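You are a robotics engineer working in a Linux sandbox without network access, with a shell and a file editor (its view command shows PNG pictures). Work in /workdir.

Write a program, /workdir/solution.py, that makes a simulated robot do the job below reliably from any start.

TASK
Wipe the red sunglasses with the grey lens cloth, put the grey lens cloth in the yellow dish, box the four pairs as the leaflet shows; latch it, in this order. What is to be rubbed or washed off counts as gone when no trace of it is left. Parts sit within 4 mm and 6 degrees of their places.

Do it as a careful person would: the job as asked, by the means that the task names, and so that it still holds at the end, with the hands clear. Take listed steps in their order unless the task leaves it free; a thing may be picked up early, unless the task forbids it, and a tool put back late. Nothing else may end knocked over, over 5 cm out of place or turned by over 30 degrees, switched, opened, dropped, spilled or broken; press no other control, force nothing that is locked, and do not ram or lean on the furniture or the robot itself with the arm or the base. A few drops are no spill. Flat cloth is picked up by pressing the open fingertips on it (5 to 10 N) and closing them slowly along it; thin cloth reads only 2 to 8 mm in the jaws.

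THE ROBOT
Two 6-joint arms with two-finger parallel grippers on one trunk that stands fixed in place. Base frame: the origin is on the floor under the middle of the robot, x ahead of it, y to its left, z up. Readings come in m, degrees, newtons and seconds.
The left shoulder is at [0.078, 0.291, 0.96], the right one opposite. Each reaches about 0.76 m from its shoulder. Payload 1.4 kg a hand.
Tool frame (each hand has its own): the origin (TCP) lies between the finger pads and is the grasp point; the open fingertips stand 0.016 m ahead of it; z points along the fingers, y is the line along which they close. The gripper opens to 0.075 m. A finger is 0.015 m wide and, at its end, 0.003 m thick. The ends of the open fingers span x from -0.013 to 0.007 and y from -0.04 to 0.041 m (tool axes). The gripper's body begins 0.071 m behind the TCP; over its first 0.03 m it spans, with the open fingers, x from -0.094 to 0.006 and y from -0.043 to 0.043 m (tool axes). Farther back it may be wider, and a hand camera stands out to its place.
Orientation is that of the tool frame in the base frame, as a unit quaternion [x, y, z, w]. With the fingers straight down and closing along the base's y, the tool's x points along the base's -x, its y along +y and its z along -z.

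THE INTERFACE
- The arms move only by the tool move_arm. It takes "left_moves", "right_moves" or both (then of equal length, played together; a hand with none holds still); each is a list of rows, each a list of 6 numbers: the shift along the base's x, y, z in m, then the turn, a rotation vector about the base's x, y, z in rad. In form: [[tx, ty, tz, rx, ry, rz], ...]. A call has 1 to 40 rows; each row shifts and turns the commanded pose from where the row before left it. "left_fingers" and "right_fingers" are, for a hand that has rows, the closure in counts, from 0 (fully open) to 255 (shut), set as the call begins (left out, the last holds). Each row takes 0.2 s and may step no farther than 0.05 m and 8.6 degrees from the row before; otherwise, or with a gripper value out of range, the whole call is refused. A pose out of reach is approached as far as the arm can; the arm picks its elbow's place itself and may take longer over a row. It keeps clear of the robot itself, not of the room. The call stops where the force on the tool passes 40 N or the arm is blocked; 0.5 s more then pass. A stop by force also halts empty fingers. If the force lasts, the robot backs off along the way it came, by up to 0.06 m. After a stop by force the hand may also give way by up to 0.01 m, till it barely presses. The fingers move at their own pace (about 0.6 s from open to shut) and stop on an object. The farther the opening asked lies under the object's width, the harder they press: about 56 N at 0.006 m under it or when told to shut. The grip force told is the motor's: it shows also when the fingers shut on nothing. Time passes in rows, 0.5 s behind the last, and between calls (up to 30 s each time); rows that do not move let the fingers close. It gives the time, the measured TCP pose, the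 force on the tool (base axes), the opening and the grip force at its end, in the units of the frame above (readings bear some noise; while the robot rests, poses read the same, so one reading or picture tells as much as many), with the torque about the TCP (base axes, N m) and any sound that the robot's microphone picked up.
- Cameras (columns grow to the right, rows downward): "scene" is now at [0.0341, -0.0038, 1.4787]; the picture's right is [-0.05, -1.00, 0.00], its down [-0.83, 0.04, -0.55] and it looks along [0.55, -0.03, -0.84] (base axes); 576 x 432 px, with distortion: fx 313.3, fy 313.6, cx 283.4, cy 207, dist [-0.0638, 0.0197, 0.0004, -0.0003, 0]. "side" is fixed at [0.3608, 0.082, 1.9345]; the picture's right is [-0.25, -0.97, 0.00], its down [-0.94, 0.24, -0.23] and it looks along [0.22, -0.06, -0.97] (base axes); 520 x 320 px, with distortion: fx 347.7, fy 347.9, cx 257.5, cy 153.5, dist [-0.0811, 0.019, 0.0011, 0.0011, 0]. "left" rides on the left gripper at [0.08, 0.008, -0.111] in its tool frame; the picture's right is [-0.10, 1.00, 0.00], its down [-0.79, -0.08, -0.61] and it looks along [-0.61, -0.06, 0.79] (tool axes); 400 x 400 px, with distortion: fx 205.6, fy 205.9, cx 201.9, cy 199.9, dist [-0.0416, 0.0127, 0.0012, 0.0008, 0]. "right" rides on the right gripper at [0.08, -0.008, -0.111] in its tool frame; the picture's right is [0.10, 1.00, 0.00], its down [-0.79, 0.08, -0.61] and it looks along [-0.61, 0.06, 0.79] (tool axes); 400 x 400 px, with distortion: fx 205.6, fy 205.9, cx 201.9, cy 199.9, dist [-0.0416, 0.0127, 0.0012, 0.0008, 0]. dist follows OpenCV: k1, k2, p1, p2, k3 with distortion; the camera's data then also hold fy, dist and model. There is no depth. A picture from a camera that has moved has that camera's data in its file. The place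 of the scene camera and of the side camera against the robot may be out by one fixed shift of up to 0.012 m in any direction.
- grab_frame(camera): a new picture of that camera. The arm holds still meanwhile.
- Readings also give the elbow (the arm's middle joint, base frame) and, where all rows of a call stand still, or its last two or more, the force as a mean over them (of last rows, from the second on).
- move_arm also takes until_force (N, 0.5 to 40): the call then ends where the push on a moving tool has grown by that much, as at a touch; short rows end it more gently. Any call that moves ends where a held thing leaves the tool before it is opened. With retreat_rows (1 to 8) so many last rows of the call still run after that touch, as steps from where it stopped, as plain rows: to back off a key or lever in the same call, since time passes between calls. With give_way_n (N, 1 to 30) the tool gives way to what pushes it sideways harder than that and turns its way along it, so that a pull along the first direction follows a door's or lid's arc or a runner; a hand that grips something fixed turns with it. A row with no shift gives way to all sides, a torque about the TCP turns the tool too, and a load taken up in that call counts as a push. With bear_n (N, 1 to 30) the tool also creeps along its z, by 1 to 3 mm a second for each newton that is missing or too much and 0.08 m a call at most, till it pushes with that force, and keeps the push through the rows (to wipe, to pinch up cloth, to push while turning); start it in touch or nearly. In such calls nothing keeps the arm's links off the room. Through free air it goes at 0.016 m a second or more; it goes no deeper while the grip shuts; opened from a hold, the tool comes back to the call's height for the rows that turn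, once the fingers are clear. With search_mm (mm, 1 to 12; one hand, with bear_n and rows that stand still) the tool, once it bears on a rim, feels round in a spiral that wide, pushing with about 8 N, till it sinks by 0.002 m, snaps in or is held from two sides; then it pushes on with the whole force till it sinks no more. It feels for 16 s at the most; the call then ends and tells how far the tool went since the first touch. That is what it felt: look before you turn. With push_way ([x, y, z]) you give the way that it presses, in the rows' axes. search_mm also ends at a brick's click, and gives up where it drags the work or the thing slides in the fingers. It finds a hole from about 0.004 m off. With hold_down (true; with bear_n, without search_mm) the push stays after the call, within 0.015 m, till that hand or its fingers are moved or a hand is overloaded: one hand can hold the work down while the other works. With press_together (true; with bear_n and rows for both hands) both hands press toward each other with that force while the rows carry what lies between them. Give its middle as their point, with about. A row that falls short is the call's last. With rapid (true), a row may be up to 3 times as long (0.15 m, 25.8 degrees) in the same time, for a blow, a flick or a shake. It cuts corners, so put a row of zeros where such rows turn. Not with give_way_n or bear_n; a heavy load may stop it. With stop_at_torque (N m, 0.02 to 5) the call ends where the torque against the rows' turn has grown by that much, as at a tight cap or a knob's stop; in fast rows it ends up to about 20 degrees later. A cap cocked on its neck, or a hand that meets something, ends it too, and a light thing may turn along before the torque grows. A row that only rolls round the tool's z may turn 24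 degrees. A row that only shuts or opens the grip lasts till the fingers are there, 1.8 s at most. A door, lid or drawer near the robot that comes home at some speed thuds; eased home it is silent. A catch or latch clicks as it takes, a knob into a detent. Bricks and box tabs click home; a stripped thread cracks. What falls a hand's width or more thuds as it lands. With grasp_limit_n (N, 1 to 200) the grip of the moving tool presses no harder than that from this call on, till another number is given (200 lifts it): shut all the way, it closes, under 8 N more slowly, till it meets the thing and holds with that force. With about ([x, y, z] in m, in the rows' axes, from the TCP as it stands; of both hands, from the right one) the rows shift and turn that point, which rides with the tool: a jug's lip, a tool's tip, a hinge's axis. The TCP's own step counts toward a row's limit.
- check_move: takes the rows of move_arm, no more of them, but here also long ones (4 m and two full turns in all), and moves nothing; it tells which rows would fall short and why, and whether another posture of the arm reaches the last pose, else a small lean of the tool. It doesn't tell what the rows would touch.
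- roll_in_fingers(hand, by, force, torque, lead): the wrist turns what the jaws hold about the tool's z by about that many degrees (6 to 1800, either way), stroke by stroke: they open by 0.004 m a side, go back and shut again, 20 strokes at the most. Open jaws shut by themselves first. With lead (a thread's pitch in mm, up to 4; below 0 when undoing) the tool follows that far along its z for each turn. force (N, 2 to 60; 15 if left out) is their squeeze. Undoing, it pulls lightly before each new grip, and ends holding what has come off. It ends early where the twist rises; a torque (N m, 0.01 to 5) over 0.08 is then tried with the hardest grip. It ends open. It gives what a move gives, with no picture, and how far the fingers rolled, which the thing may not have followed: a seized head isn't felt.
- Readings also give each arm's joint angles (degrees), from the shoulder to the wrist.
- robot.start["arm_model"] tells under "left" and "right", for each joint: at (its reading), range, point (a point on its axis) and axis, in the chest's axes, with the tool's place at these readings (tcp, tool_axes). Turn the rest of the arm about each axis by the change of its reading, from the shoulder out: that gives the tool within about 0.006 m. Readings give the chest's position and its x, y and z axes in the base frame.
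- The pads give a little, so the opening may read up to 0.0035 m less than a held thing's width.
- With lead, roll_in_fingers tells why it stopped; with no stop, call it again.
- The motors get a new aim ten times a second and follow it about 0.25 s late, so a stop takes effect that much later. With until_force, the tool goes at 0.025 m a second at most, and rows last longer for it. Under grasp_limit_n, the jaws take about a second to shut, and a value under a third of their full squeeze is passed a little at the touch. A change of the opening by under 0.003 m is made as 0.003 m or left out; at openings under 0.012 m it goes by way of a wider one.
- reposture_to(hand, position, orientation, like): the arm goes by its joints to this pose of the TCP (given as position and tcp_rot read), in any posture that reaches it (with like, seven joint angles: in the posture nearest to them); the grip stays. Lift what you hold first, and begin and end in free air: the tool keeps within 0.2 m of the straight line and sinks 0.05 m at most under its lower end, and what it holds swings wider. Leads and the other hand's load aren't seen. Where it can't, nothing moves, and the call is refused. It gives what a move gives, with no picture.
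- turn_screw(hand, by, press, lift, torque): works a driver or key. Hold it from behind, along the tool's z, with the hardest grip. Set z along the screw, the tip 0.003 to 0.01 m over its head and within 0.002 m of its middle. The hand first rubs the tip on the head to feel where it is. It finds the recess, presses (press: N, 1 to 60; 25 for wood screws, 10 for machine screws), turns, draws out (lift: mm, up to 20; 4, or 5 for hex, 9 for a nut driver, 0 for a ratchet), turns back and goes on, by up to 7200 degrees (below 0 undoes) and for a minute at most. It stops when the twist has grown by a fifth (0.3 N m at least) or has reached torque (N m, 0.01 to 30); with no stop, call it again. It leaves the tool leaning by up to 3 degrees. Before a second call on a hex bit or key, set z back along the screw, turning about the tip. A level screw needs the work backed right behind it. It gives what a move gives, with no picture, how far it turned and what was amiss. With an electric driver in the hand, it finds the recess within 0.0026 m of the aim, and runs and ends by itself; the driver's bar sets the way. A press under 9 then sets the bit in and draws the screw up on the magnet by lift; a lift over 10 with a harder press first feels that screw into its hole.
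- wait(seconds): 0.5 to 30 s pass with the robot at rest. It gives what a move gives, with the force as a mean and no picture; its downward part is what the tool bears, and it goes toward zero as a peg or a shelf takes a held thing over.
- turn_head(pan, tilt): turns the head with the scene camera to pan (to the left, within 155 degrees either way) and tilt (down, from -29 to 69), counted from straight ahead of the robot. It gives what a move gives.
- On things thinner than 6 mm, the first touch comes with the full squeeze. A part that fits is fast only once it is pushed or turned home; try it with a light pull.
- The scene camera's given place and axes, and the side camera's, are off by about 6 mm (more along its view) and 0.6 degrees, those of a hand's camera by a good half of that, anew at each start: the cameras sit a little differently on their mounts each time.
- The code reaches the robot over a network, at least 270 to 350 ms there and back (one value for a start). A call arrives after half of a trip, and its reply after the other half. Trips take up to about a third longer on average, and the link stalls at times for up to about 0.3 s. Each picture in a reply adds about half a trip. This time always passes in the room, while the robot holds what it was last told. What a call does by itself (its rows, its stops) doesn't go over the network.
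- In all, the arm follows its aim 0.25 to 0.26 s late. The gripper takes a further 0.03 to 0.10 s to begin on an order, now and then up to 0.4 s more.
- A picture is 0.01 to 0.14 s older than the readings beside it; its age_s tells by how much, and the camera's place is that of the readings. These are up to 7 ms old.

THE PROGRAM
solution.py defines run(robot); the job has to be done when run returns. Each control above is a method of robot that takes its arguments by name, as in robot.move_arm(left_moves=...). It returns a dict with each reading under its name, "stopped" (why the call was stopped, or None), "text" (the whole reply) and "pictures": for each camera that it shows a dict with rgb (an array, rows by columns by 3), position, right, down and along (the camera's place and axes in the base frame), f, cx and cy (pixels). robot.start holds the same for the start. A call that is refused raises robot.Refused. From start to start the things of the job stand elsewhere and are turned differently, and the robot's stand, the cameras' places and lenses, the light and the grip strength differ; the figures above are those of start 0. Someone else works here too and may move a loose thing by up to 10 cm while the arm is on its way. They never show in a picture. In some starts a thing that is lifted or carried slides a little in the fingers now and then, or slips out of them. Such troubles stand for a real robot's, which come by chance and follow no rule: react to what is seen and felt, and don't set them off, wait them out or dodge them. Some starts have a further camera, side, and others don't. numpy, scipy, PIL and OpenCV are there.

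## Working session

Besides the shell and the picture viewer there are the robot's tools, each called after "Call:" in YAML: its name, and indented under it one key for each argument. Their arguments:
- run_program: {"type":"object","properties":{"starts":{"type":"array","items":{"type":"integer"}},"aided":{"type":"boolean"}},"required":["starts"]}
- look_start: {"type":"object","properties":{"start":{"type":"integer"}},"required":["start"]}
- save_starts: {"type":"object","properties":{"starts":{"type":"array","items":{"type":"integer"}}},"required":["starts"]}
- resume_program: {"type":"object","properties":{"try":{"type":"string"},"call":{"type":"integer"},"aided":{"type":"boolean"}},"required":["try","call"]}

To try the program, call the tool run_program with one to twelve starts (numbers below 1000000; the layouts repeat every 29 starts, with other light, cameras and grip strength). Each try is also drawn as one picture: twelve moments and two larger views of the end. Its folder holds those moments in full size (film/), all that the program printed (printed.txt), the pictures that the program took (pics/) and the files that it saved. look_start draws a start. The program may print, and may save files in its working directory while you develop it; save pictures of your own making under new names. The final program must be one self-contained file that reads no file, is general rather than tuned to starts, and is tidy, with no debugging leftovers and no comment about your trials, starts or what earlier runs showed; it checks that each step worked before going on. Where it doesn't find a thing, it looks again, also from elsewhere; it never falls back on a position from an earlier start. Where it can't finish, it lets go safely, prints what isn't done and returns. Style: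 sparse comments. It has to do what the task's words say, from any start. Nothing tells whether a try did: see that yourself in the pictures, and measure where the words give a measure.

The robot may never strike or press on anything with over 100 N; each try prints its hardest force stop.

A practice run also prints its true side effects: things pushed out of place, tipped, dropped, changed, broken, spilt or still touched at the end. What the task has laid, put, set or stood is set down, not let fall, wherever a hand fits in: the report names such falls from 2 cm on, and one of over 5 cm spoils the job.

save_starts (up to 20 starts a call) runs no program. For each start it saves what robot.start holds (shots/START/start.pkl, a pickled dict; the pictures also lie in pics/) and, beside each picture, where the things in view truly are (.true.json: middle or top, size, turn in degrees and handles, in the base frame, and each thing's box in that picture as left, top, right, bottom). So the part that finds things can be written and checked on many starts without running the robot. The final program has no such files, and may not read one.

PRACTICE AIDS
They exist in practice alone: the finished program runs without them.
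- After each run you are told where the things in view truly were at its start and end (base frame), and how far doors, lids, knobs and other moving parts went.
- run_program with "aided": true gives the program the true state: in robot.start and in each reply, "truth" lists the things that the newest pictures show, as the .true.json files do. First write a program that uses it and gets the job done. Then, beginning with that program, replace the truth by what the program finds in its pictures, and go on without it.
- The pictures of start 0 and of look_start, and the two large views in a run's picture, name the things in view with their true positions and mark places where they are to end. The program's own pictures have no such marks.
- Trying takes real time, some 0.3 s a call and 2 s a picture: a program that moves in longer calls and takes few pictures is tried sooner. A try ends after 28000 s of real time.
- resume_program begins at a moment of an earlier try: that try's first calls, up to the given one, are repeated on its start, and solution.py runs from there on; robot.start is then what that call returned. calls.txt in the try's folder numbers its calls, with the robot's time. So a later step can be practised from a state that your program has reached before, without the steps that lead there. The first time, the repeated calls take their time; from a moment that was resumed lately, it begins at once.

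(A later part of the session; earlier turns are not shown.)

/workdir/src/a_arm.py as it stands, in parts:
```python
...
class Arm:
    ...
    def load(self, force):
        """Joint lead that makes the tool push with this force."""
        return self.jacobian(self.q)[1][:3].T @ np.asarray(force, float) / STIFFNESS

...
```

```bash
cd /workdir && cat src/e_pair.py src/dev.py
```

```text
def tube(points, thick, tall):
    """Rows of middle, half span, half thickness and half height along a bent rod."""
    points = np.array(points, float)
    ones = np.ones(len(points) - 1)
    return np.c_[(points[1:] + points[:-1]) / 2, np.diff(points, axis=0) / 2, thick * ones, tall * ones] / 1000


def rim_line(shape, count=28):
    y0, z0, wide, high, square, skew, taper, flatten = shape["rim"]
    angle = np.linspace(0, 2 * np.pi, count + 1)
    c, s = np.cos(angle), np.sin(angle)
    r = (np.abs(c) ** (square + flatten * s) + np.abs(s) ** (square + flatten * s)) ** (-1 / (square + flatten * s))
    y, z = y0 + (wide + taper * r * s) * r * c + skew * r * s, z0 + high * r * s
    front, slope, bow, lean = shape["wrap"]
    return np.c_[front + slope * y / 50 + bow * (y / 50) ** 2 + lean * r * s, y, z]


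def frame_tubes(shape, folds):
    """The front and both temples; folds are the angles of the temple on the -y and the +y side."""
    rim, (thick, brow) = rim_line(shape), shape["gauge"]
    gauge = thick + brow * np.clip((rim[1:, 2] + rim[:-1, 2] - 50) / 34, 0, 1)
    x, low, high, bar = shape["bridge"]
    rows = [tube(np.linspace([x, -7, z], [x, 7, z], 4), bar, bar) for z in (low, high)]
    rows += [tube(rim * [1, s, 1], gauge, gauge) for s in (-1, 1)]
    hinge, bend, tip = np.reshape(shape["temple"], (3, 3))
    line = np.r_[np.linspace([4, 0, 0], bend, 17), np.linspace(bend, tip, 7)[1:]]
    for s, fold in zip((-1, 1), folds):
        rows.append(tube((hinge + line @ rot(-UP * fold).T) * [1, s, 1], np.r_[[1.1] * 16, [1.7] * 6], np.linspace(2.9, 1.8, 22)))
    return np.concatenate(rows)


def outline(tubes, T, tone):
    """The two edges that each tube shows to a camera in whose frame the tubes have the pose T."""
    along, size = unit(tubes[:, 3:6]), tubes[:, [6, 6, 7]]
    across = unit(np.cross(along, tubes[:, :3] - inv(T)[:3, 3]))
    out, tones = size * unit(size * across), np.tile(tone, (len(tubes), 1))
    return moved(T, np.r_[np.c_[tubes[:, :3] + out, along, -across, tones], np.c_[tubes[:, :3] - out, along, across, tones]])


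def uncovered(view, edges, tubes, T):
    """Which edges have none of the tubes right beside them in the picture."""
    at = view.project(edges[:, :3])
    probe = at - 1.5 * unit(view.project(edges[:, :3] + 0.001 * edges[:, 6:9]) - at)
    a, b = (view.project(apply(T, tubes[:, :3] + s * tubes[:, 3:6])) for s in (-1, 1))
    sides = view.project(outline(tubes, T, UP)[:, :3]).reshape(2, -1, 2)
    way = probe[:, None] - a
    s = np.clip((way * (b - a)).sum(-1) / (((b - a) ** 2).sum(-1) + 1e-9), 0, 1)
    distance = np.linalg.norm(way - s[..., None] * (b - a), axis=-1)
    return (distance > np.linalg.norm(sides[0] - sides[1], axis=1) / 2).all(1)


def stain(view, colour, size=31):
    """Where the picture is of this colour against its surroundings."""
    around = cv2.medianBlur(view.rgb.astype(np.uint8), size)
    level = np.log(view.rgb + 8) - np.log(around + 8.0)
    chroma = level[..., [0, 2]] - level[..., 1:2]
    if colour == "white":
        return (level.min(-1) > 0.1) & (level[..., 1] > 0.2) & (np.abs(chroma).max(-1) < 0.25)
    a, b = HUES[colour]
    return chroma @ [a, b] - 2 * np.abs(chroma @ [-b, a]) > 0.12


def scan(view, marks, centre, spans, step=0.008):
    """The level pose (x, y, z, yaw) near centre that lays coloured marks best on their colours, and its mean miss."""
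    maps = {c: cv2.distanceTransform((~stain(view, c)).astype(np.uint8), cv2.DIST_L2, 3) for c in marks}
    T = inv(view.pose).astype(np.float32)

    def mesh(spans, step):
        axes = [np.arange(-span, span + 1e-6, pace) for span, pace in zip(spans, (step, step, 10 * step))]
        return np.stack(np.meshgrid(axes[0], axes[1], [0], axes[2]), -1).reshape(-1, 4)

    def misses(poses, cap):
        total = []
        for colour, points in marks.items():
            spot = np.exp(1j * poses[:, 3:]) * (points[:, 0] + 1j * points[:, 1])
            world = np.stack([spot.real, spot.imag, 0 * spot.real + points[:, 2]], -1) + poses[:, None, :3]
            pixels = view.project(world.astype(np.float32) @ T[:3, :3].T + T[:3, 3])
            total.append(np.where(sample(view.free, pixels) > 0.99, np.minimum(sample(maps[colour], pixels) / cap, 1), 0.6))
        return np.concatenate(total, axis=1).mean(1)

    poses = np.array([centre])
    for spans, step, cap in ((spans, step, 8), ((step, step, 10 * step), step / 4, 3)):
        poses = (poses[:6, None] + mesh(spans, step)).reshape(-1, 4)
        cost = np.concatenate([misses(poses[i:i + 4000], cap) for i in range(0, len(poses), 4000)])
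        poses = poses[np.argsort(cost)]
    return poses[0], cost.min()


def box_marks():
    return {colour: np.array([[x + 0.008, y, BOX_FLOOR] for y in np.linspace(-0.036, 0.036, 5)]
                             + [[x + dx, y, BOX_TOP] for dx in (-0.01, 0.01) for y in (-0.085, 0.085)])
            for colour, x in SLOTS.items()}


def dish_middle(view, height):
    """The middle of the yellow dish, if all of it shows."""
    r, g, b = np.moveaxis(view.rgb + 8, -1, 0)
    yellow = cv2.morphologyEx(((g > 1.7 * b) & (g > 0.8 * r) & (g < 1.1 * r)).astype(np.uint8), cv2.MORPH_OPEN, np.ones((3, 3)))
    for contour in sorted(cv2.findContours(yellow, cv2.RETR_EXTERNAL, cv2.CHAIN_APPROX_NONE)[0], key=cv2.contourArea)[::-1]:
        points = view.on_plane(contour[:, 0], height + 0.012)[:, :2].astype(np.float32)
        middle, size, _ = cv2.minAreaRect(points)
        if np.allclose(sorted(size), [0.16, 0.19], atol=0.03) and cv2.contourArea(points) > 0.02:
            return np.r_[middle, height]


def clasp_is_shut(view, box):
    def model(x):
        return moved(inv(view.pose) @ box @ shift(*x[:3]), clasp_edges(x[3]))

    fit = Fit(view, model, np.zeros(4), np.diag([0.0007, 0.002, 0.0007, 0.1]) ** 2, (6, 4, 3, 2))
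    view.fit = fit; fit.edges = model(fit.x)  #D
    return fit.count >= 14 and fit.x[3] < np.radians(5)


def lens_points(y, z):
    return np.stack([-0.009 + 0.012 * np.abs(y) + 1.68 * y * y, y, z], -1)


def lens_map():
    """Points over the red pair's front, a millimetre apart, and which of them lie well inside the rims."""
    y, z = np.meshgrid(np.arange(-75, 76), np.arange(46))
    inside = np.zeros(y.shape, np.uint8)
    for s in (-1, 1):
        cv2.fillPoly(inside, [np.round(rim_line(SHAPES["red"])[:, 1:] * [s, 1] + [75, 0]).astype(np.int32)], 1)
    return lens_points(y / 1000, z / 1000), ndimage.distance_transform_edt(inside) > 4.5


# Spreads of a pair's shift, turn and two folds about a guess.
LYING = [0.004, 0.004, 0.0005, 0.003, 0.003, 0.04, 0.03, 0.03]
SEATED = [0.003, 0.003, 0.001, 0.01, 0.08, 0.04, 0.03, 0.03]
SEIZED = [0.002, 0.002, 0.002, 0.04, 0.06, 0.03, 0.03, 0.03]
HELD = [0.0005, 0.002, 0.002, 0.05, 0.006, 0.01, 0.03, 0.03]
OFFERED = [0.004, 0.004, 0.004, 0.045, 0.045, 0.045, 0.1, 0.1]
LOOSE = [0.006, 0.008, 0.005, 0.15, 0.1, 0.1, 0.1, 0.1]


class Pair:
    """A pair of sunglasses: where it stands or how it is held, and how far its temples are folded."""

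    def __init__(self, colour):
        self.colour, self.shape = colour, SHAPES[colour]
        self.pose, self.home, self.in_hand, self.boxed_by, self.folds = None, None, None, None, np.zeros(2)
        self.bridge = np.array([self.shape["bridge"][0], 0, self.shape["bridge"][2]]) / 1000

    def tubes(self):
        return frame_tubes(self.shape, self.folds)

    def swung(self, T):
        """A turn about the bridge."""
        return pose(self.bridge) @ T @ pose(-self.bridge)

    def grasp(self, side, pitch):
        return hand(self.bridge + [0, side * 0.006, 0.003], -side * 90, pitch)

    def locate(self, view, guess, spreads, box=None, folds=None):
        """The fit near the guess or, failing that, farther off; None if the pair doesn't show there."""
        fits = []
        for wide in (spreads, np.maximum(spreads, LOOSE)):
            for angles in [self.folds] if folds is None else folds:
                fits.append(self.fit(view, guess, angles, wide, box))
                view.fit = max(fits, key=lambda fit: fit.count); view.fit.tries = len(fits)  #D
                if fits[-1].share > 0.58 and fits[-1].count >= 25:
                    return fits[-1]
        best = max(fits, key=lambda fit: fit.count)
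        return best if best.share > 0.43 and best.count >= 25 else None

    def fit(self, view, guess, folds, spreads, box):
        """Fits the pose, as a nudge about the bridge, and both folds."""
        mean, cov, tone = np.r_[np.zeros(6), folds], np.diag(spreads) ** 2, TONES[self.colour]

        def place(x):
            return guess @ self.swung(nudge(x))

        def model(x):
            return outline(frame_tubes(self.shape, x[6:]), inv(view.pose) @ place(x), tone)

        def visible(x):
            edges = model(x)
            clear = uncovered(view, edges, frame_tubes(self.shape, x[6:]), inv(view.pose) @ place(x))
            if box is not None:
                T = inv(box) @ view.pose
                clear &= in_sight(apply(T, edges[:, :3]), T[:3, 3], BOX_WALLS)
            return clear

        fit = Fit(view, model, mean, cov, (6, 4, 3, 2), likeliest(view, model, mean, cov, visible(mean)), visible)
        fit.pose, fit.folds = place(fit.x), fit.x[6:]
        fit.edges = model(fit.x)  #D
        return fit


import pickle, time, os, copy, traceback
np.set_printoptions(precision=4, suppress=True, linewidth=200)
_OUT = open('out.txt', 'w')
def P(*a): print(*a, file=_OUT, flush=True)
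def mm(v): return (np.asarray(v) * 1000).round(1)
def err(A, B):
    e = gap(A, B); return '%s mm %s deg' % (mm(e[:3]), np.degrees(e[3:]).round(1))
class Spy:
    def __init__(s, r, n0=0):
        s.r = r; s.start = r.start; s.Refused = r.Refused; s.n = n0; s.log = [dict(r.start, n=n0, call='start')]; s.truth = {}; s.job = None
        s.see(r.start)
        if 'left_position' not in s.start: s.start = dict(s.start, **s.wait(seconds=0.5))
        if 'arm_model' not in s.start: s.start = dict(s.start, arm_model=pickle.load(open('/workdir/shots/0/start.pkl', 'rb'))['arm_model'])
    def see(s, r):
        for t in r.get('truth') or []: s.truth[t['name']] = dict(t, n=s.n)
    def __getattr__(s, name):
        if name.startswith('_'): raise AttributeError(name)
        def f(**k):
            r = getattr(s.r, name)(**k); s.n += 1
            s.log.append(dict(r, n=s.n, call=name, args=k)); s.see(r)
            for c, p in (r.get('pictures') or {}).items():
                cv2.imwrite('p%04d_%s.png' % (s.n, c), p['rgb'][:, :, ::-1]); p['n'] = s.n
            ex = [l for l in r['text'].split('\n') if l and not l.startswith(('left_', 'right_', 'chest', 'head', 'clock')) and 'joints allow' not in l]
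            if name != 'grab_frame' and (ex or r.get('stopped')): P('   !', s.n, name, r.get('stopped'), *ex)
            return r
        return f
    def __reduce__(s): return (int, ())
    def dump(s): pickle.dump(s.log, open('log.pkl', 'wb'))
class _Pk(pickle.Pickler):
    def persistent_id(s, o):
        if isinstance(o, type) and _G.get(o.__name__) is o and o.__module__ == _Pk.__module__: return o.__name__
class _Up(pickle.Unpickler):
    def persistent_load(s, n): return _G[n]
_G = globals()
def keep(spy, obj, name):
    _Pk(open('state_%s.pkl' % name, 'wb')).dump((spy.n, obj)); P('== state', name, 'call', spy.n)
def show(job, view, tag, pair=None):
    r = job.robot; s = 2; fit = view.fit
    im = cv2.resize(np.clip(view.rgb, 0, 255).astype(np.uint8)[:, :, ::-1], None, fx=s, fy=s, interpolation=cv2.INTER_CUBIC)
    im = (255 * (im / 255.) ** .7).astype(np.uint8)
    for (u, v), g, sh in zip(view.project(fit.edges[:, :3]), fit.good, fit.shown):
        if sh: cv2.circle(im, (int((u + .5) * s), int((v + .5) * s)), 1, (0, 255, 0) if g else (255, 0, 255), -1)
    cv2.imwrite('f%04d_%s.jpg' % (r.n, tag + (pair.colour if tag == 'spot' else '')), im)
    o = '%d %s %d/%.2f' % (r.n, tag, fit.count, fit.share)
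    if hasattr(fit, 'surprise'): o += ' box %d/%d' % fit.box + ' surprise %s %s box %s' % (mm(fit.surprise[:3]), np.degrees(fit.surprise[3:6]).round(1), job.scene.x[:4])
    if tag == 'scene' and view.doubt > .001: o += ' DOUBT %s %s' % (view.doubt, view.box_missed)
    if getattr(fit, 'tries', 1) > 1: o += ' TRIES %d' % fit.tries
    if pair:
        T = inv(job.scene.box) @ fit.pose
        o += ' %s rel box %s %s folds %s' % (pair.colour, mm(T[:3, 3]), np.degrees(rotvec(T)).round(1), np.degrees(fit.folds).round())
        o += ' | ' + truth(job, pair.colour)
    P(o)
def truth(job, c):
    t = job.robot.truth; g = t.get(c + ' sunglasses'); b = t.get('sunglasses box')
    if not g or not b: return ''
    return 'TRUE(%d) %s yaw %.1f tilt %s folds %s' % (g['n'] - job.robot.n, mm(np.array(g['centre']) - b['centre'] + [0, 0, .016]), g['yaw'] + 90, g['tilt'], [(t.get('%s sunglasses %s temple' % (c, k)) or {}).get('now') for k in ('left', 'right')])
def resume(robot, path):
    n, job = _Up(open('/workdir/runs/' + path, 'rb')).load(); r = Spy(robot, n)
    job.robot = job.left.robot = job.right.robot = r
    return r, job
def lidtruth(job):
    t = job.robot.truth; n = job.robot.n
    return ' '.join('%s(%d) %s' % (k.split()[-1], t[k]['n'] - n, t[k].get('now', (t[k]['centre'], t[k].get('yaw'), t[k].get('tilt')))) for k in ('sunglasses box lid', 'brass clasp', 'sunglasses box', 'padded display board') if k in t)

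def drive(robot, path=None, first=0, last=99):
    r, J = resume(robot, path) if path else (Spy(robot), None)
    try:
        J = J or Job(r)
        for k, (name, step) in list(enumerate(J.steps()))[first:last]:
            if not J.attempt(step): P('NOT DONE', name); break
            keep(r, J, 'step%d' % (k + 1))
        else: P('ALL DONE')
        J.finish(); J.picture('scene')
    except Exception: P(traceback.format_exc())
    finally: r.dump()
```

```bash
cd /workdir && sed -n 1,400p src/f_job.py
```

```text
CLOTH = "cloth"
TIP = shift(-0.002, 0, -0.014)
FOOT, SEAT = -0.004, -0.0025
FOLDED = np.radians([83.5, 88.5])
GRASPS = [(30, 0), (24, 0), (18, 0), (12, 0), (6, 0), (0, 0), (0, 6), (0, 12), (0, 18), (0, 24), (0, 32)]
PINCHES = [(0, 0), (0, 0), (0.02, -0.02), (-0.04, 0), (-0.04, -0.04), (0, -0.05), (-0.08, -0.02)]
ALONG = np.array([(20, 33), (64, 33), (64, 24), (20, 24), (22, 16), (64, 16), (62, 8), (28, 8)]) / 1000
ACROSS = np.array([(21, 34), (25, 9), (34, 7), (32, 35), (43, 35), (43, 7), (54, 7), (54, 35), (64, 33), (64, 9)]) / 1000


def raised(goal, height):
    """A far pose lifted, and leaned so that it stays in reach."""
    return shift(-0.14 * height, 0, height) @ goal @ turn("y", -110 * height)


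def vantage(arm, target, distance, yaw=0.0):
    """The steepest pose in reach from which the hand's camera sees the target beside its fingers."""
    for pitch in range(0, 70, 3):
        goal = hand(target, yaw, pitch) @ pose(-np.array([0.08, 0, -0.111]) - distance * np.array([-0.28, 0, 0.96]))
        if arm.reaches(goal, 50):
            return goal
    raise Failed("the %s hand can't look at %s" % (arm.side, np.round(target, 2)))


def reaching(arm, point):
    """The steepest pose with the fingertips at a point out on the desk; leaning more, the camera would touch."""
    x, y = point[:2] - arm.points[0, :2]
    for pitch in range(28, 48):
        goal = hand(point, np.degrees(np.arctan2(y, x)), pitch) @ TIP
        if arm.reaches(shift(z=0.025) @ goal, 31):
            return goal


class Job:
    def __init__(self, robot):
        self.robot = robot
        self.left, self.right = self.arms = Arm(robot, "left"), Arm(robot, "right")
        self.left.other, self.right.other = self.right, self.left
        self.scene = Scene(self.arms)
        self.pairs = {colour: Pair(colour) for colour in ("green", "orange", "white", "red")}
        self.cloth = None

    # Looking

    def picture(self, camera):
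        return View(self.robot.grab_frame(camera=camera)["pictures"][camera])

    def look(self, arm, update=True):
        view = self.picture(arm.side)
        mask_gripper(view, arm.mount, arm.width)
        view.pose = arm.tcp @ arm.mount
        if update:
            self.scene.update(arm, view)
            show(self, view, 'scene')  #D
        return view

    def look_at_box(self, arm):
        view = self.look(arm)
        if not view.box_seen:
            raise Failed("the box doesn't show as it should")
        return view

    def nearest(self, point):
        return self.left if apply(inv(self.scene.box), point)[1] > 0 else self.right

    def find_box(self):
        for pan in (None, 0, 25, -25):
            if pan is not None:
                self.robot.turn_head(pan=pan, tilt=52)
            place, miss = scan(self.picture("scene"), box_marks(), [0.48, 0, 0.75, 0], [0.16, 0.28, 0.56])
            P('box scan', place, miss)  #D
            if miss < 0.5:
                self.scene.assume([0, 1, 3], place[[0, 1, 3]], [0.012, 0.012, 0.03])
                return place
        raise Failed("the box wasn't found")

    def survey(self):
        for arm in self.arms:
            self.park(arm)
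        place = self.find_box()
        self.scene.assume([4, 5, 2, 6], place, [0.012, 0.012, 0.012, 0.03])
        for arm in self.arms:
            s, mounts, seen = arm.sign, [], False
            for goal in (hand([0, s * 0.05, 0.15], -s * 20, 25), hand([-0.01, 0, 0.10], -s * 90, 30)):
                arm.go(self.scene.box @ goal, hold=5)
                view = self.picture(arm.side)
                mounts.append(fit_mount(view, arm))
                P('mount', mounts[-1][1], mm(mounts[-1][0][:3, 3]))  #D
                arm.mount = max(mounts, key=lambda mount: mount[1])[0]
                mask_gripper(view, arm.mount, arm.width)
                self.scene.update(arm, view)
                show(self, view, 'scene')  #D
                seen |= view.box_seen
            if not seen:
                raise Failed("the %s camera doesn't show the box" % arm.side)
            self.sweep(arm, [pair for pair in self.pairs.values() if pair.pose is None])
        self.park(self.left)

    def spot(self, pair, view, centre, spans):
        for block in ([-BOX_X, -BOX_Y, 0, BOX_X, BOX_Y, BOX_TOP], BOX_WALLS[-1]):
            mask(view, apply(self.scene.box, corners(block)))
        place, _ = scan(view, {pair.colour: pair.tubes()[::2, :3]}, [*centre[:2], *self.scene.x[[2, 6]]], spans)
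        fit = pair.locate(view, flat(place), LYING)
        show(self, view, 'spot', pair)  #D
        if fit and fit.count > 50:
            pair.pose = fit.pose
            return True
        return False

    def sweep(self, arm, pairs, x=-0.05, y=0.28, swing=0.64):
        """Looks down on one half of the board; tells whether all these pairs were found there."""
        arm.go(self.scene.board @ hand([x, arm.sign * y, 0.15], 0, 3 + 250 * (x + 0.05)), hold=5)
        view = self.look(arm)
        return all([self.spot(pair, view, arm.tcp[:3, 3], [0.12, 0.2, swing]) for pair in pairs])

    def find(self, pair):
        """Takes a close look at a pair on the board, and seeks it anew if it isn't where it was."""
        sweeps = [(arm, x, y) for x, y in ((-0.05, 0.28), (0.03, 0.36)) for arm in self.arms]
        for _ in range(4):
            if pair.pose is not None:
                arm, middle = self.nearest(pair.pose[:3, 3]), apply(pair.pose, [0.03, 0, 0.03])
                arm.go(vantage(arm, middle, 0.2), hold=5, width=None if arm.held else OPEN)
                view = self.look(arm)
                fit = pair.locate(view, flat([*pair.pose[:2, 3], self.scene.x[2], rotvec(pair.pose)[2]]), LYING)
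                show(self, view, 'near', pair)  #D
                if fit and fit.count > 50:
                    pair.pose = fit.pose
                    return arm
                if self.spot(pair, view, middle, [0.14, 0.14, np.pi]):
                    continue
                sweeps.sort(key=lambda sweep: sweep[0] is not arm)
            if not any(self.sweep(arm, [pair], x, y, np.pi) for arm, x, y in sweeps):
                break
        raise Failed("the %s pair wasn't found" % pair.colour)

    def check_hold(self, arm, spreads):
        pair, view = arm.held, self.look(arm)
        fit = pair.locate(view, view.pose @ inv(arm.mount) @ pair.in_hand, spreads, self.scene.box)
        show(self, view, 'held', pair)  #D
        if not fit:
            raise Failed("the %s pair doesn't show in the hand" % pair.colour)
        P('   in hand change', err(inv(pair.in_hand), inv(arm.mount @ inv(view.pose) @ fit.pose)))  #D
        pair.in_hand = arm.mount @ inv(view.pose) @ fit.pose

    def inspect(self, arm, folds=None):
        """Measures the pair that the other hand holds out."""
        pair, view = arm.other.held, self.look(arm, False)
        fit = pair.locate(view, pair.pose, OFFERED, folds=folds)
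        show(self, view, 'inspect', pair)  #D
        if not fit:
            raise Failed("the %s pair doesn't show where it is held" % pair.colour)
        P('    ', err(pair.pose, fit.pose))  #D
        pair.pose, pair.folds = fit.pose, np.clip(fit.folds, 0, FOLDED)

    # Taking and putting back

    def park(self, arm):
        arm.go(hand([0.28, arm.sign * 0.36, 0.97]), speed=0.2, hold=4)

    def seize(self, arm, pair, goal, opening):
        arm.go(goal, within=0.0015, speed=0.06)
        P('grasp err', err(goal, arm.tcp))  #D
        if norm(gap(goal, arm.tcp)[:3]) < 0.006:
            arm.grip(0, hold=6, grasp_limit_n=25)
        P('width', arm.width)  #D
        if not 0.0015 < arm.width < 0.008:
            arm.grip(opening)
            raise Failed("the bridge of the %s pair wasn't caught" % pair.colour)
        arm.held = pair

    def take(self, pair, arm):
        s = arm.sign
        for pitch, twist in GRASPS:
            twist = pair.swung(turn("z", s * twist))
            grasp = twist @ pair.grasp(s, pitch)
            if arm.reaches(shift(z=0.06) @ pair.pose @ grasp):
                break
        else:
            raise Failed("the %s pair is out of reach" % pair.colour)
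        P('grasp', pitch, rotvec(twist))  #D
        arm.go(shift(z=0.07) @ pair.pose @ grasp, shift(z=0.035) @ pair.pose @ grasp, width=0.03, hold=4)
        view = self.look(arm)
        fit = pair.locate(view, pair.pose, LYING)
        show(self, view, 'last', pair)  #D
        if not fit or norm(gap(pair.pose, fit.pose)[:2]) > 0.006:
            raise Failed("the %s pair has been moved" % pair.colour)
        self.seize(arm, pair, pair.pose @ grasp, 0.03)
        pair.home = pair.pose @ twist
        pair.in_hand = inv(arm.tcp) @ pair.home
        arm.go(shift(z=0.06) @ arm.tcp, speed=0.08, hold=4)
        self.check_hold(arm, SEIZED)

    def put_back(self, arm):
        pair = arm.held
        if arm.tcp[2, 3] > self.scene.x[2] + 0.2:
            arm.go(hand([0.36, arm.sign * 0.14, 0.99], -arm.sign * 85, 42), hold=0)
        arm.go(shift(z=0.06) @ pair.home @ inv(pair.in_hand), hold=5)
        with suppress(Failed):
            self.check_hold(arm, HELD)
        arm.go(shift(z=0.006) @ pair.home @ inv(pair.in_hand), within=0.002, speed=0.05)
        arm.go(shift(z=-0.001) @ pair.home @ inv(pair.in_hand), speed=0.02)
        pair.pose, arm.held = pair.home, None
        arm.grip(0.02, hold=4)
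        arm.go(shift(z=0.07) @ arm.tcp, speed=0.08, hold=0)

    # The cloth

    def pinch(self, arm, goal):
        arm.go(shift(z=0.025) @ goal, width=0.024, within=0.004, speed=0.1)
        arm.go(goal, speed=0.05, learn=False)
        arm.push([-0.7, 0, -5])
        P('pinch', goal[:3, 3], err(goal, arm.tcp), arm.force)  #D
        arm.grip(0.013, hold=1)
        arm.grip(0, hold=3, grasp_limit_n=200)
        P('   width', arm.width)  #D
        arm.go(raised(goal, 0.11 if arm.width > EMPTY else 0.03), speed=0.05, learn=False)
        return arm.width > EMPTY

    def fetch_cloth(self, arm):
        """The cloth doesn't show in the pictures, so it is felt for, first behind the board to the right of the box."""
        if self.cloth is None:
            self.cloth = apply(self.scene.board, [BOARD_X + 0.118, -BOX_Y - 0.077, -0.002])
        goals = [reaching(arm, self.cloth + [x, y, 0]) for x, y in PINCHES]
        for k, goal in enumerate(goal for goal in goals if goal is not None):
            if k == 0:
                arm.go(shift(x=-0.04) @ raised(goal, 0.1), hold=0, width=0.024)
            if self.pinch(arm, goal):
                arm.held = CLOTH
                arm.go(hand([0.40, arm.sign * 0.25, 1.03], -arm.sign * 20, 25))
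                return
        raise Failed("no cloth was felt")

    def lay_cloth(self, arm, point):
        goal = reaching(arm, point + 0.01 * UP)
        if goal is None:
            raise Failed("the place for the cloth is out of reach")
        arm.go(raised(goal, 0.11), hold=0)
        arm.go(goal, speed=0.05)
        P('laid', err(goal, arm.tcp), arm.width)  #D
        self.cloth, arm.held = point, None
        arm.grip(0.04, hold=5)
        arm.go(shift(x=-0.02) @ raised(goal, 0.12), speed=0.06)
        arm.grip(0, hold=4)
        if arm.width > EMPTY:
            arm.held = CLOTH
            raise Failed("the cloth clings to the fingers")
        self.park(arm)

    def over_lens(self, y, z, height, pitch=18):
        return self.pairs["red"].pose @ pose(lens_points(y, z)) @ turn("y", -90) @ hand(UP * height, 0, pitch) @ TIP

    def rub(self, side, strokes):
        pair, wiper, holder = self.pairs["red"], self.right, self.left
        wiper.go(self.over_lens(0, 0.04, 0.06), hold=5)
        self.inspect(wiper)
        in_hand = inv(holder.tcp) @ pair.pose
        L0 = holder.tcp  #D
        wiper.go(self.over_lens(side * 0.04, 0.032, 0.04), hold=0)
        wiper.go(*(self.over_lens(side * y, z, -0.006) for y, z in [(0.04, 0.025), *strokes]), speed=0.04, hold=0, learn=False)
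        P('rub', side, mm(apply(inv(pair.pose) @ wiper.tcp, [.002, 0, .014])), err(L0, holder.tcp), wiper.width, holder.width)  #D
        wiper.go(self.over_lens(side * 0.04, 0.02, 0.035), speed=0.06, hold=0, learn=False)
        pair.pose = holder.tcp @ in_hand

    def smudged(self):
        """The sides whose lens stays bright somewhere in every view, though the dark hand is mirrored all over it."""
        pair, wiper = self.pairs["red"], self.right
        (points, inside), layers = lens_map(), []
        across = np.array([-0.088, -0.054, -0.02, 0.02, 0.054, 0.088])
        for y, z, pitch in [(y, 0.032, 14) for y in across] + [(-y, 0.046, 3) for y in across]:
            wiper.go(self.over_lens(y, z, 0.024, pitch))
            view = self.look(wiper, False)
            fit = pair.fit(view, pair.pose, pair.folds, OFFERED, None)
            layers.append(sample(view.rgb, view.project(apply(inv(view.pose) @ fit.pose, points))))
        pickle.dump(layers, open('layers%d.pkl' % self.robot.n, 'wb'))  #D
        rim = np.percentile(np.median(layers, axis=0) @ TONES["red"], 95)
        marks = ndimage.binary_opening((np.min(layers, axis=0)[..., 1] > 0.4 * rim) & inside, np.ones((3, 3)))
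        P('smudges', rim, [marks[points[..., 1] * side > 0].sum() for side in (1, -1)])  #D
        return [side for side in (1, -1) if marks[points[..., 1] * side > 0].any()]

    def wipe(self):
        pair, wiper, holder = self.pairs["red"], self.right, self.left
        if not wiper.held:
            self.fetch_cloth(wiper)
        self.find(pair)
        self.take(pair, holder)
        shown = hand([0.34, 0.03, 1.0], -80, 68, 85) @ inv(pair.grasp(1, 30))
        holder.go(hand([0.38, 0.13, 0.98], -85, 40, 25), shown @ inv(pair.in_hand), hold=5)
        pair.pose = holder.tcp @ pair.in_hand
        wiper.go(hand([0.40, -0.25, 1.03], 20, 25), self.over_lens(0, 0.02, 0.12), hold=0)
        sides = [1, -1]
        for _ in range(3):
            for strokes in (ALONG, ACROSS):
                for side in sides:
                    self.rub(side, strokes)
            sides = self.smudged()
            if not sides:
                break
        else:
            print("Not sure: something on the red pair's lenses still looks like a mark, and doesn't rub off.")
        wiper.go(self.over_lens(0, 0.02, 0.13), hand([0.34, -0.2, 1.05], 60, 45))
        self.put_back(holder)

    def hand_over(self):
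        giver, taker, tip = self.right, self.left, np.array([0.34, 0, 1.1])
        taker.go(hand(tip + [0, 0.13, -0.04], -85, 78), width=OPEN)
        giver.go(hand(tip, 85, 80) @ TIP, within=0.003)
        for offset in ([0, 0.018, -0.045], [0, 0.03, -0.055], [0, 0.005, -0.05], [0, 0.04, -0.025]):
            taker.go(hand(tip + offset, -85, 78), speed=0.08, within=0.003)
            taker.grip(0, hold=5, grasp_limit_n=200)
            P('handover', offset, taker.width, giver.width)  #D
            if EMPTY < taker.width < 0.004:
                giver.held, taker.held = None, CLOTH
                giver.grip(0.02)
                giver.go(giver.tcp @ shift(z=-0.09), speed=0.08)
                self.park(giver)
                return
            taker.grip(OPEN)
        raise Failed("the cloth didn't pass from hand to hand")

    def find_dish(self):
        arm, height = self.left, self.scene.x[2]
        arm.go(hand([0.30, 0.34, 1.0], -10, 20))
        view = self.picture("scene")
        self.scene.register(view)
        show(self, view, 'register')  #D
        dish = dish_middle(view, height)
        P('dish', dish)  #D
        for y in (0.2, 0.32, 0.44, 0.26):
            aim = apply(self.scene.board, [0.2, y, 0]) if dish is None else dish
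            goal = reaching(arm, aim - [0.02, 0, 0])
            if goal is not None:
                arm.go(shift(x=-0.04) @ raised(goal, 0.16), hold=5)
                dish = dish_middle(self.look(arm), height)
                P('dish', dish)  #D
                if dish is not None and norm(dish - aim) < 0.02:
                    return dish
        raise Failed("the yellow dish wasn't found in reach")

    def put_cloth_away(self):
        if not (self.left.held or self.right.held):
            self.fetch_cloth(self.nearest(self.cloth))
        if self.right.held:
            self.hand_over()
        self.lay_cloth(self.left, self.find_dish())

    # Folding and boxing

    def fold(self, holder):
        """With the temples upward, the other hand's fingertip sweeps them shut, the inner one first."""
        pair, pusher, s = holder.held, holder.other, holder.sign
        shown = hand([0.30, -s * 0.01, 1.12], -s * 92, 90, -s * 83) @ inv(pair.grasp(s, 30)) @ inv(pair.in_hand)
        shown[0, 3] += 0.304 - apply(shown, [0, 0, -0.11])[0]
        holder.go(hand([0.34, s * 0.15, 1.0], -s * 80, 45, -s * 20), shown, hold=5)
        pair.pose = holder.tcp @ pair.in_hand
        lean = turn("x", -s * 42) @ turn("y", -10) @ turn("z", 180)
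        hinge = np.array(pair.shape["temple"][:3]) / 1000

        def at(side, degrees, back=0.0, off=0.0):
            p = (hinge + rot(-UP * np.radians(degrees)) @ [0.047, 0.008 + off, -0.004]) * [1, side, 1]
            spin = side * (80 - 0.45 * degrees if side == s else 20 - 0.22 * degrees)
            return pair.pose @ pose(p) @ lean @ turn("z", spin) @ shift(z=-back)

        watch = pair.pose @ shift(0.075, 0, 0.03) @ lean @ shift(z=-0.085)
        pusher.go(watch @ shift(z=-0.06), watch, hold=5, width=0)
        self.inspect(pusher)
        for k, side in ((1, 1), (0, -1)):
            shut = np.degrees(FOLDED[k])
            for overshoot in (5, 10, 14):
                if pair.folds[k] > FOLDED[k] - np.radians(4):
                    break
                pusher.go(at(side, 0, 0.07, 0.02), at(side, 0, 0, 0.02), speed=0.1)
                pusher.go(*(at(side, a) for a in np.linspace(0, shut + overshoot, 8)), speed=0.06)
                P('pushed', err(at(side, shut + overshoot), pusher.tcp), pusher.force, holder.force)  #D
                pusher.go(at(side, shut, 0, 0.02), at(side, shut, 0.07, 0.03), watch, speed=0.1, hold=5)
                self.inspect(pusher, [np.where(np.arange(2) == k, a, pair.folds) for a in np.linspace(FOLDED[k], 0, 5)])
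            if pair.folds[k] < FOLDED[k] - np.radians(6):
                raise Failed("a temple of the %s pair doesn't fold" % pair.colour)
        pusher.go(watch @ shift(z=-0.06), speed=0.2, hold=0)
        self.park(pusher)
        holder.go(hand([0.32, s * 0.08, 1.02], -s * 90, 55, -s * 30), hold=0)

    def over_slot(self, pair, height=0.0, tilt=0.0):
        foot = shift(SLOTS[pair.colour] + SEAT + FOOT, 0, BOX_FLOOR + height)
        return self.scene.box @ foot @ turn("y", -tilt) @ shift(-FOOT)

    def least_tilt(self, arm, pair):
        """The least forward tilt of a pair in its slot with which the arm reaches and its wrist clears the lid."""
        lid = inv(self.scene.box @ LID_PIVOT @ turn("y", 10))
        for tilt in range(25):
            goal = self.over_slot(pair, 0, tilt) @ inv(pair.in_hand)
            if arm.reaches(goal) and apply(lid @ goal, arm.bulge(arm.solve(goal, READY)[0]))[:, 0].max() < -0.011:
                return tilt
        raise Failed("the %s slot is out of reach" % pair.colour)

    def stow(self, arm):
        pair, s = arm.held, arm.sign
        arm.go(self.scene.box @ shift(-0.02, s * 0.17, 0.09) @ inv(pair.in_hand), hold=5)
        self.check_hold(arm, HELD)
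```

```bash
cd /workdir && sed -n 401,900p src/f_job.py
```

```text
        tilt = self.least_tilt(arm, pair)
        P('tilt', tilt)  #D
        arm.go(*(self.over_slot(pair, h, tilt + 57 * h) @ inv(pair.in_hand) for h in (0.07, 0.035)), hold=5)
        self.look_at_box(arm)
        arm.go(self.over_slot(pair, 0.012, tilt) @ inv(pair.in_hand), speed=0.05, within=0.003, hold=4)
        self.look(arm)
        self.set_down(arm, tilt)

    def set_down(self, arm, tilt):
        pair = arm.held
        goal = self.over_slot(pair, 0, tilt) @ inv(pair.in_hand)
        for _ in range(3):
            arm.go(shift(z=0.003) @ goal, speed=0.03, within=0.0012)
            P('above', err(shift(z=0.003) @ goal, arm.tcp))  #D
            arm.go(shift(z=-0.001) @ goal, speed=0.02)
            P('down', err(goal, arm.tcp))  #D
            if norm(gap(goal, arm.tcp)[:3] * [1, 1, 0.4]) < 0.002:
                break
        if norm(gap(goal, arm.tcp)[:3]) > 0.007:
            raise Failed("the %s pair doesn't go down into its slot" % pair.colour)
        arm.held, pair.boxed_by = None, arm
        arm.grip(arm.width + 0.009, hold=4)
        if tilt > 6:
            arm.go(displaced(arm.tcp, [0.0006 * tilt, 0, 0.002, 0, -0.004 * tilt, 0]), speed=0.02)
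        arm.go(displaced(arm.tcp, [0, 0, 0.05, 0, -0.05, 0]), speed=0.05, hold=0)
        arm.go(shift(min(0, 0.01 - SLOTS[pair.colour]), 0, 0.02) @ arm.tcp, hold=0)

    def misplaced(self, pair):
        """Measures a boxed pair; tells how far it is off its place, as a share of 4 mm and of 6 degrees."""
        arm = pair.boxed_by
        arm.go(vantage(arm, apply(self.scene.box, [min(SLOTS[pair.colour] - 0.01, 0.015), 0, 0.04]), 0.19, -arm.sign * 15), width=OPEN, hold=5)
        view = self.look_at_box(arm)
        for tilt in (0, 18, -18):
            fit = pair.locate(view, self.over_slot(pair, 0, tilt), SEATED, self.scene.box)
            show(self, view, 'stowed', pair)  #D
            if fit:
                pair.pose, error = fit.pose, gap(self.over_slot(pair) @ shift(z=0.022), fit.pose @ shift(z=0.022))
                P('   off', mm(error[:3]), np.degrees(error[3:]).round(1))  #D
                return max(norm(error[:3]) / 0.004, norm(error[3:]) / np.radians(6))
        raise Failed("the %s pair doesn't show in its slot" % pair.colour)

    def reseat(self, pair):
        arm = pair.boxed_by
        tilt = self.least_tilt(arm, pair)
        bridge = apply(pair.pose, pair.bridge)
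        goal = pose(bridge + self.scene.box[:3, :3] @ [0, arm.sign * 0.006, 0.003], self.over_slot(pair, 0, tilt) @ inv(pair.in_hand))
        clear = displaced(goal, [0, 0, 0.05, 0, -0.05, 0])
        arm.go(shift(min(0, 0.01 - SLOTS[pair.colour]), 0, 0.02) @ clear, clear, width=0.016, hold=0)
        arm.go(blend(clear, goal, 0.4), speed=0.05, within=0.0015)
        self.seize(arm, pair, goal, 0.016)
        pair.in_hand = pose((apply(inv(arm.tcp), bridge) - apply(pair.in_hand, pair.bridge)) * [1, 0, 1]) @ pair.in_hand
        arm.go(self.over_slot(pair, 0.01, tilt) @ inv(pair.in_hand), speed=0.04)
        self.set_down(arm, tilt)

    def box_pair(self, pair):
        if not pair.boxed_by:
            arm = self.find(pair)
            self.take(pair, arm)
            self.fold(arm)
            keep(self.robot, self, 'folded_' + pair.colour)  #D
            self.stow(arm)
        for allowed in (0.6, 0.65, 0.75, 0.85):
            if self.misplaced(pair) < allowed:
                self.park(pair.boxed_by)
                return
            self.reseat(pair)
        raise Failed("the %s pair doesn't sit in its place" % pair.colour)

    # Lid and clasp

    def shut_lid(self):
        """The open fingers straddle a side edge of the lid, draw it over and let it down."""
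        arm = self.left if self.scene.x[1] < -0.025 else self.right
        s, width = arm.sign, 0.058

        def at(degrees, depth):
            lid = self.scene.box @ LID_PIVOT @ turn("y", degrees)
            goal = hand(apply(lid, [-0.15, s * BOX_Y, 0]), -s * np.interp(degrees, [0, 40], [54, 62]), np.interp(degrees, [20, 70], [60, 78]))
            x, y, _ = s * lid[:3, 2] @ goal[:3, :3]
            return goal @ turn("z", -np.degrees(np.arctan2(x, y))) @ shift(-0.002, s * width / 2, depth - 0.016)

        if not self.scene.shut:
            arm.go(vantage(arm, apply(self.scene.box, [-0.02, 0, 0.04]), 0.22, -s * 30), width=width, hold=5)
            self.look_at_box(arm)
            arm.go(shift(x=-0.1) @ at(92, -0.04), at(92, -0.03), hold=5)
            arm.go(at(92, 0.05), speed=0.05, within=0.003)
            arm.go(at(75, 0.046), at(60, 0.04), at(45, 0.03), at(22, 0.02), at(12, 0.015), at(4, 0.01), speed=0.05, learn=False)
            arm.go(at(1.5, 0.002), shift(y=s * 0.02) @ at(1.5, 0), speed=0.01, learn=False)
            arm.go(at(10, -0.05))
            self.park(arm)
            self.note_lid()
        if not self.scene.shut:
            raise Failed("the lid is still open")

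    def note_lid(self):
        """The lid is down once the coloured marks of the slots no longer show."""
        _, miss = scan(self.picture("scene"), box_marks(), self.scene.x[:4], [0.12, 0.12, 0.32])
        P('lid marks', miss)  #D
        self.scene.shut = miss > 0.5

    def latch(self):
        arm = self.left

        def at(degrees):
            return self.scene.box @ hand(apply(CLASP_PIVOT @ turn("y", degrees), [-0.004, 0, -0.025]), 0, 22, -90) @ TIP

        def view_clasp():
            arm.go(self.scene.box @ hand([-0.115, -0.005, 0.085], 0, 22, -90), width=0, hold=5)
            return self.look_at_box(arm)

        view_clasp()
        for overshoot in (6, 12, 20):
            arm.go(shift(z=0.008) @ at(90), speed=0.05, within=0.002)
            arm.go(*(at(a) for a in np.linspace(80, -overshoot, 7)), speed=0.025, learn=False, hold=4)
            arm.go(shift(-0.02, 0, 0.015) @ at(0), speed=0.05, hold=0)
            view = view_clasp()
            shut = clasp_is_shut(view, self.scene.box)
            show(self, view, 'clasp'); P(view.fit.x, lidtruth(self))  #D
            if shut:
                return
        raise Failed("the clasp isn't shut")

    # Setbacks

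    def clear_hands(self):
        """Backs both hands off, puts a held pair back on the board and parks the arms."""
        for arm in self.arms:
            if arm.held and arm.width < EMPTY:
                below = np.r_[arm.tcp[:2, 3], self.scene.x[2]]
                if arm.held is CLOTH:
                    self.cloth = below
                else:
                    arm.held.pose = pose(below, arm.held.home)
                arm.held = None
        for arm in sorted(self.arms, key=lambda arm: isinstance(arm.held, Pair)):
            with suppress(Failed):
                if arm.tcp[2, 3] < self.scene.x[2] + 0.1:
                    arm.go(shift(-0.01, 0, 0.06) @ arm.tcp @ turn("y", -5), speed=0.06, hold=0)
                else:
                    arm.go(arm.tcp @ shift(z=-0.05), speed=0.08, hold=0)
            if isinstance(arm.held, Pair):
                if arm.adrift:
                    arm.resync()
                self.put_back(arm)
            self.park(arm)
            if arm.adrift:
                arm.resync()

    def recover(self):
        self.clear_hands()
        if all(pair.boxed_by for pair in self.pairs.values()):
            self.note_lid()
        if not self.scene.shut and self.right.mount is not None:
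            self.find_box()
            arm = self.right if self.left.held else self.left
            arm.go(vantage(arm, apply(self.scene.box, [-0.02, 0, 0.04]), 0.22, -arm.sign * 30), width=OPEN, hold=5)
            self.look_at_box(arm)
            self.park(arm)

    def attempt(self, step, tries=4):
        for k in range(tries):
            try:
                if k:
                    self.recover()
                step()
                return True
            except (Failed, self.robot.Refused) as trouble:
                print("Setback:", trouble)
                P('SETBACK', self.robot.n, trouble, [l.strip().split(', ', 1)[-1] for l in traceback.format_exc().split('\n') if 'File' in l][1:])  #D
        return False

    def finish(self):
        self.clear_hands()
        for arm in self.arms:
            if arm.held is CLOTH:
                self.lay_cloth(arm, apply(self.scene.board, [BOARD_X + 0.07, arm.sign * 0.2, 0]))

    def steps(self):
        return [("finding the box", self.survey),
                ("wiping the red sunglasses", self.wipe),
                ("putting the cloth in the yellow dish", self.put_cloth_away),
                *(("boxing the %s pair" % colour, partial(self.box_pair, pair)) for colour, pair in self.pairs.items()),
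                ("shutting the lid", self.shut_lid),
                ("latching the clasp", self.latch)]
```

View /workdir/start0/pics/000_scene.png

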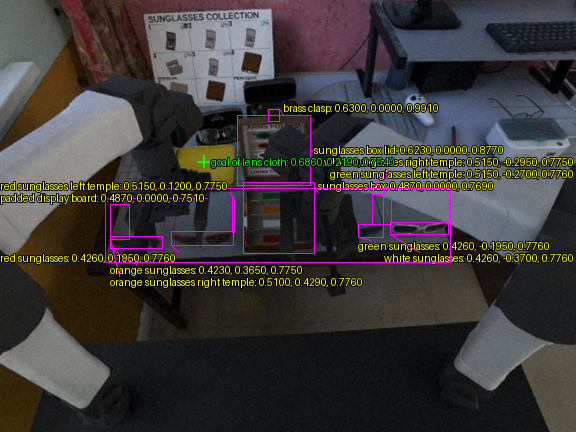

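```bash
cd /workdir && ls . start0 start0/pics shots/0 shots/0/pics tools exp && cat tools/leaf2.py && python3 -c "
import json
for t in json.load(open('shots/0/pics/000_scene.true.json')): print(t)
" | cut -c1-400
```

```text
.:
b.sh
base.py
exp
pics
runs
shots
solution.py
src
src_ctx2
src_ctx3
start0
tools
v

exp:
ctl.py
data2.py
full.py
leaf.py
map.py
pick.py
t1.py
t2.py
t3.py
t4.py
t5.py
t6.py
t7.py
t8.py
t9.py

shots/0:
pics
start.pkl

shots/0/pics:
000_left.json
000_left.png
000_left.true.json
000_right.json
000_right.png
000_right.true.json
000_scene.json
000_scene.png
000_scene.true.json
000_side.json
000_side.png
000_side.true.json

start0:
pics

start0/pics:
000_left.json
000_left.png
000_right.json
000_right.png
000_scene.json
000_scene.png
000_side.json
000_side.png

tools:
boxcal.py
boxcal2.py
calls.py
cam.py
clasp.py
findtest.py
fine.py
fingercal.py
foldik.py
gl0.py
glfit.py
jerr.py
kin.py
kincal.py
lag.py
lagfit.py
layers.py
leaf0.py
leaf1.py
leaf2.py
lib.py
lidik.py
meet.py
meet2.py
prints.py
reach.py
replay.py
scenetest.py
truths.py
up.py
from lib import *
F=[f for s in(12,17,19) for f in frames(f'038_start{s}') if f['cam']=='left' and f['n']>0]
print(F[-1]['truth']['sunglasses box leaflet'])
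top=np.array([1.045,.25,1.012]); dn=unit(np.array([-.16,0,-.26]))
def uvmap(v,U,V): return v.project(apply(inv(v.pose),top+V[...,None]*dn+U[...,None]*np.array([0,-1,0]))).astype(np.float32)
if __name__=='__main__':
    U,V=np.meshgrid(np.arange(-.23,.23,.0007),np.arange(-.02,.25,.0007)); ims=[]
    for k in(0,9,18+36,27+72):
        v=View(F[k]['pic']); m=uvmap(v,U,V); ims.append(cv2.remap(F[k]['pic']['rgb'][:,:,::-1],m[...,0],m[...,1],cv2.INTER_CUBIC))
    cv2.imwrite('/tmp/a.png',grid(ims,2))
time_s
things
```

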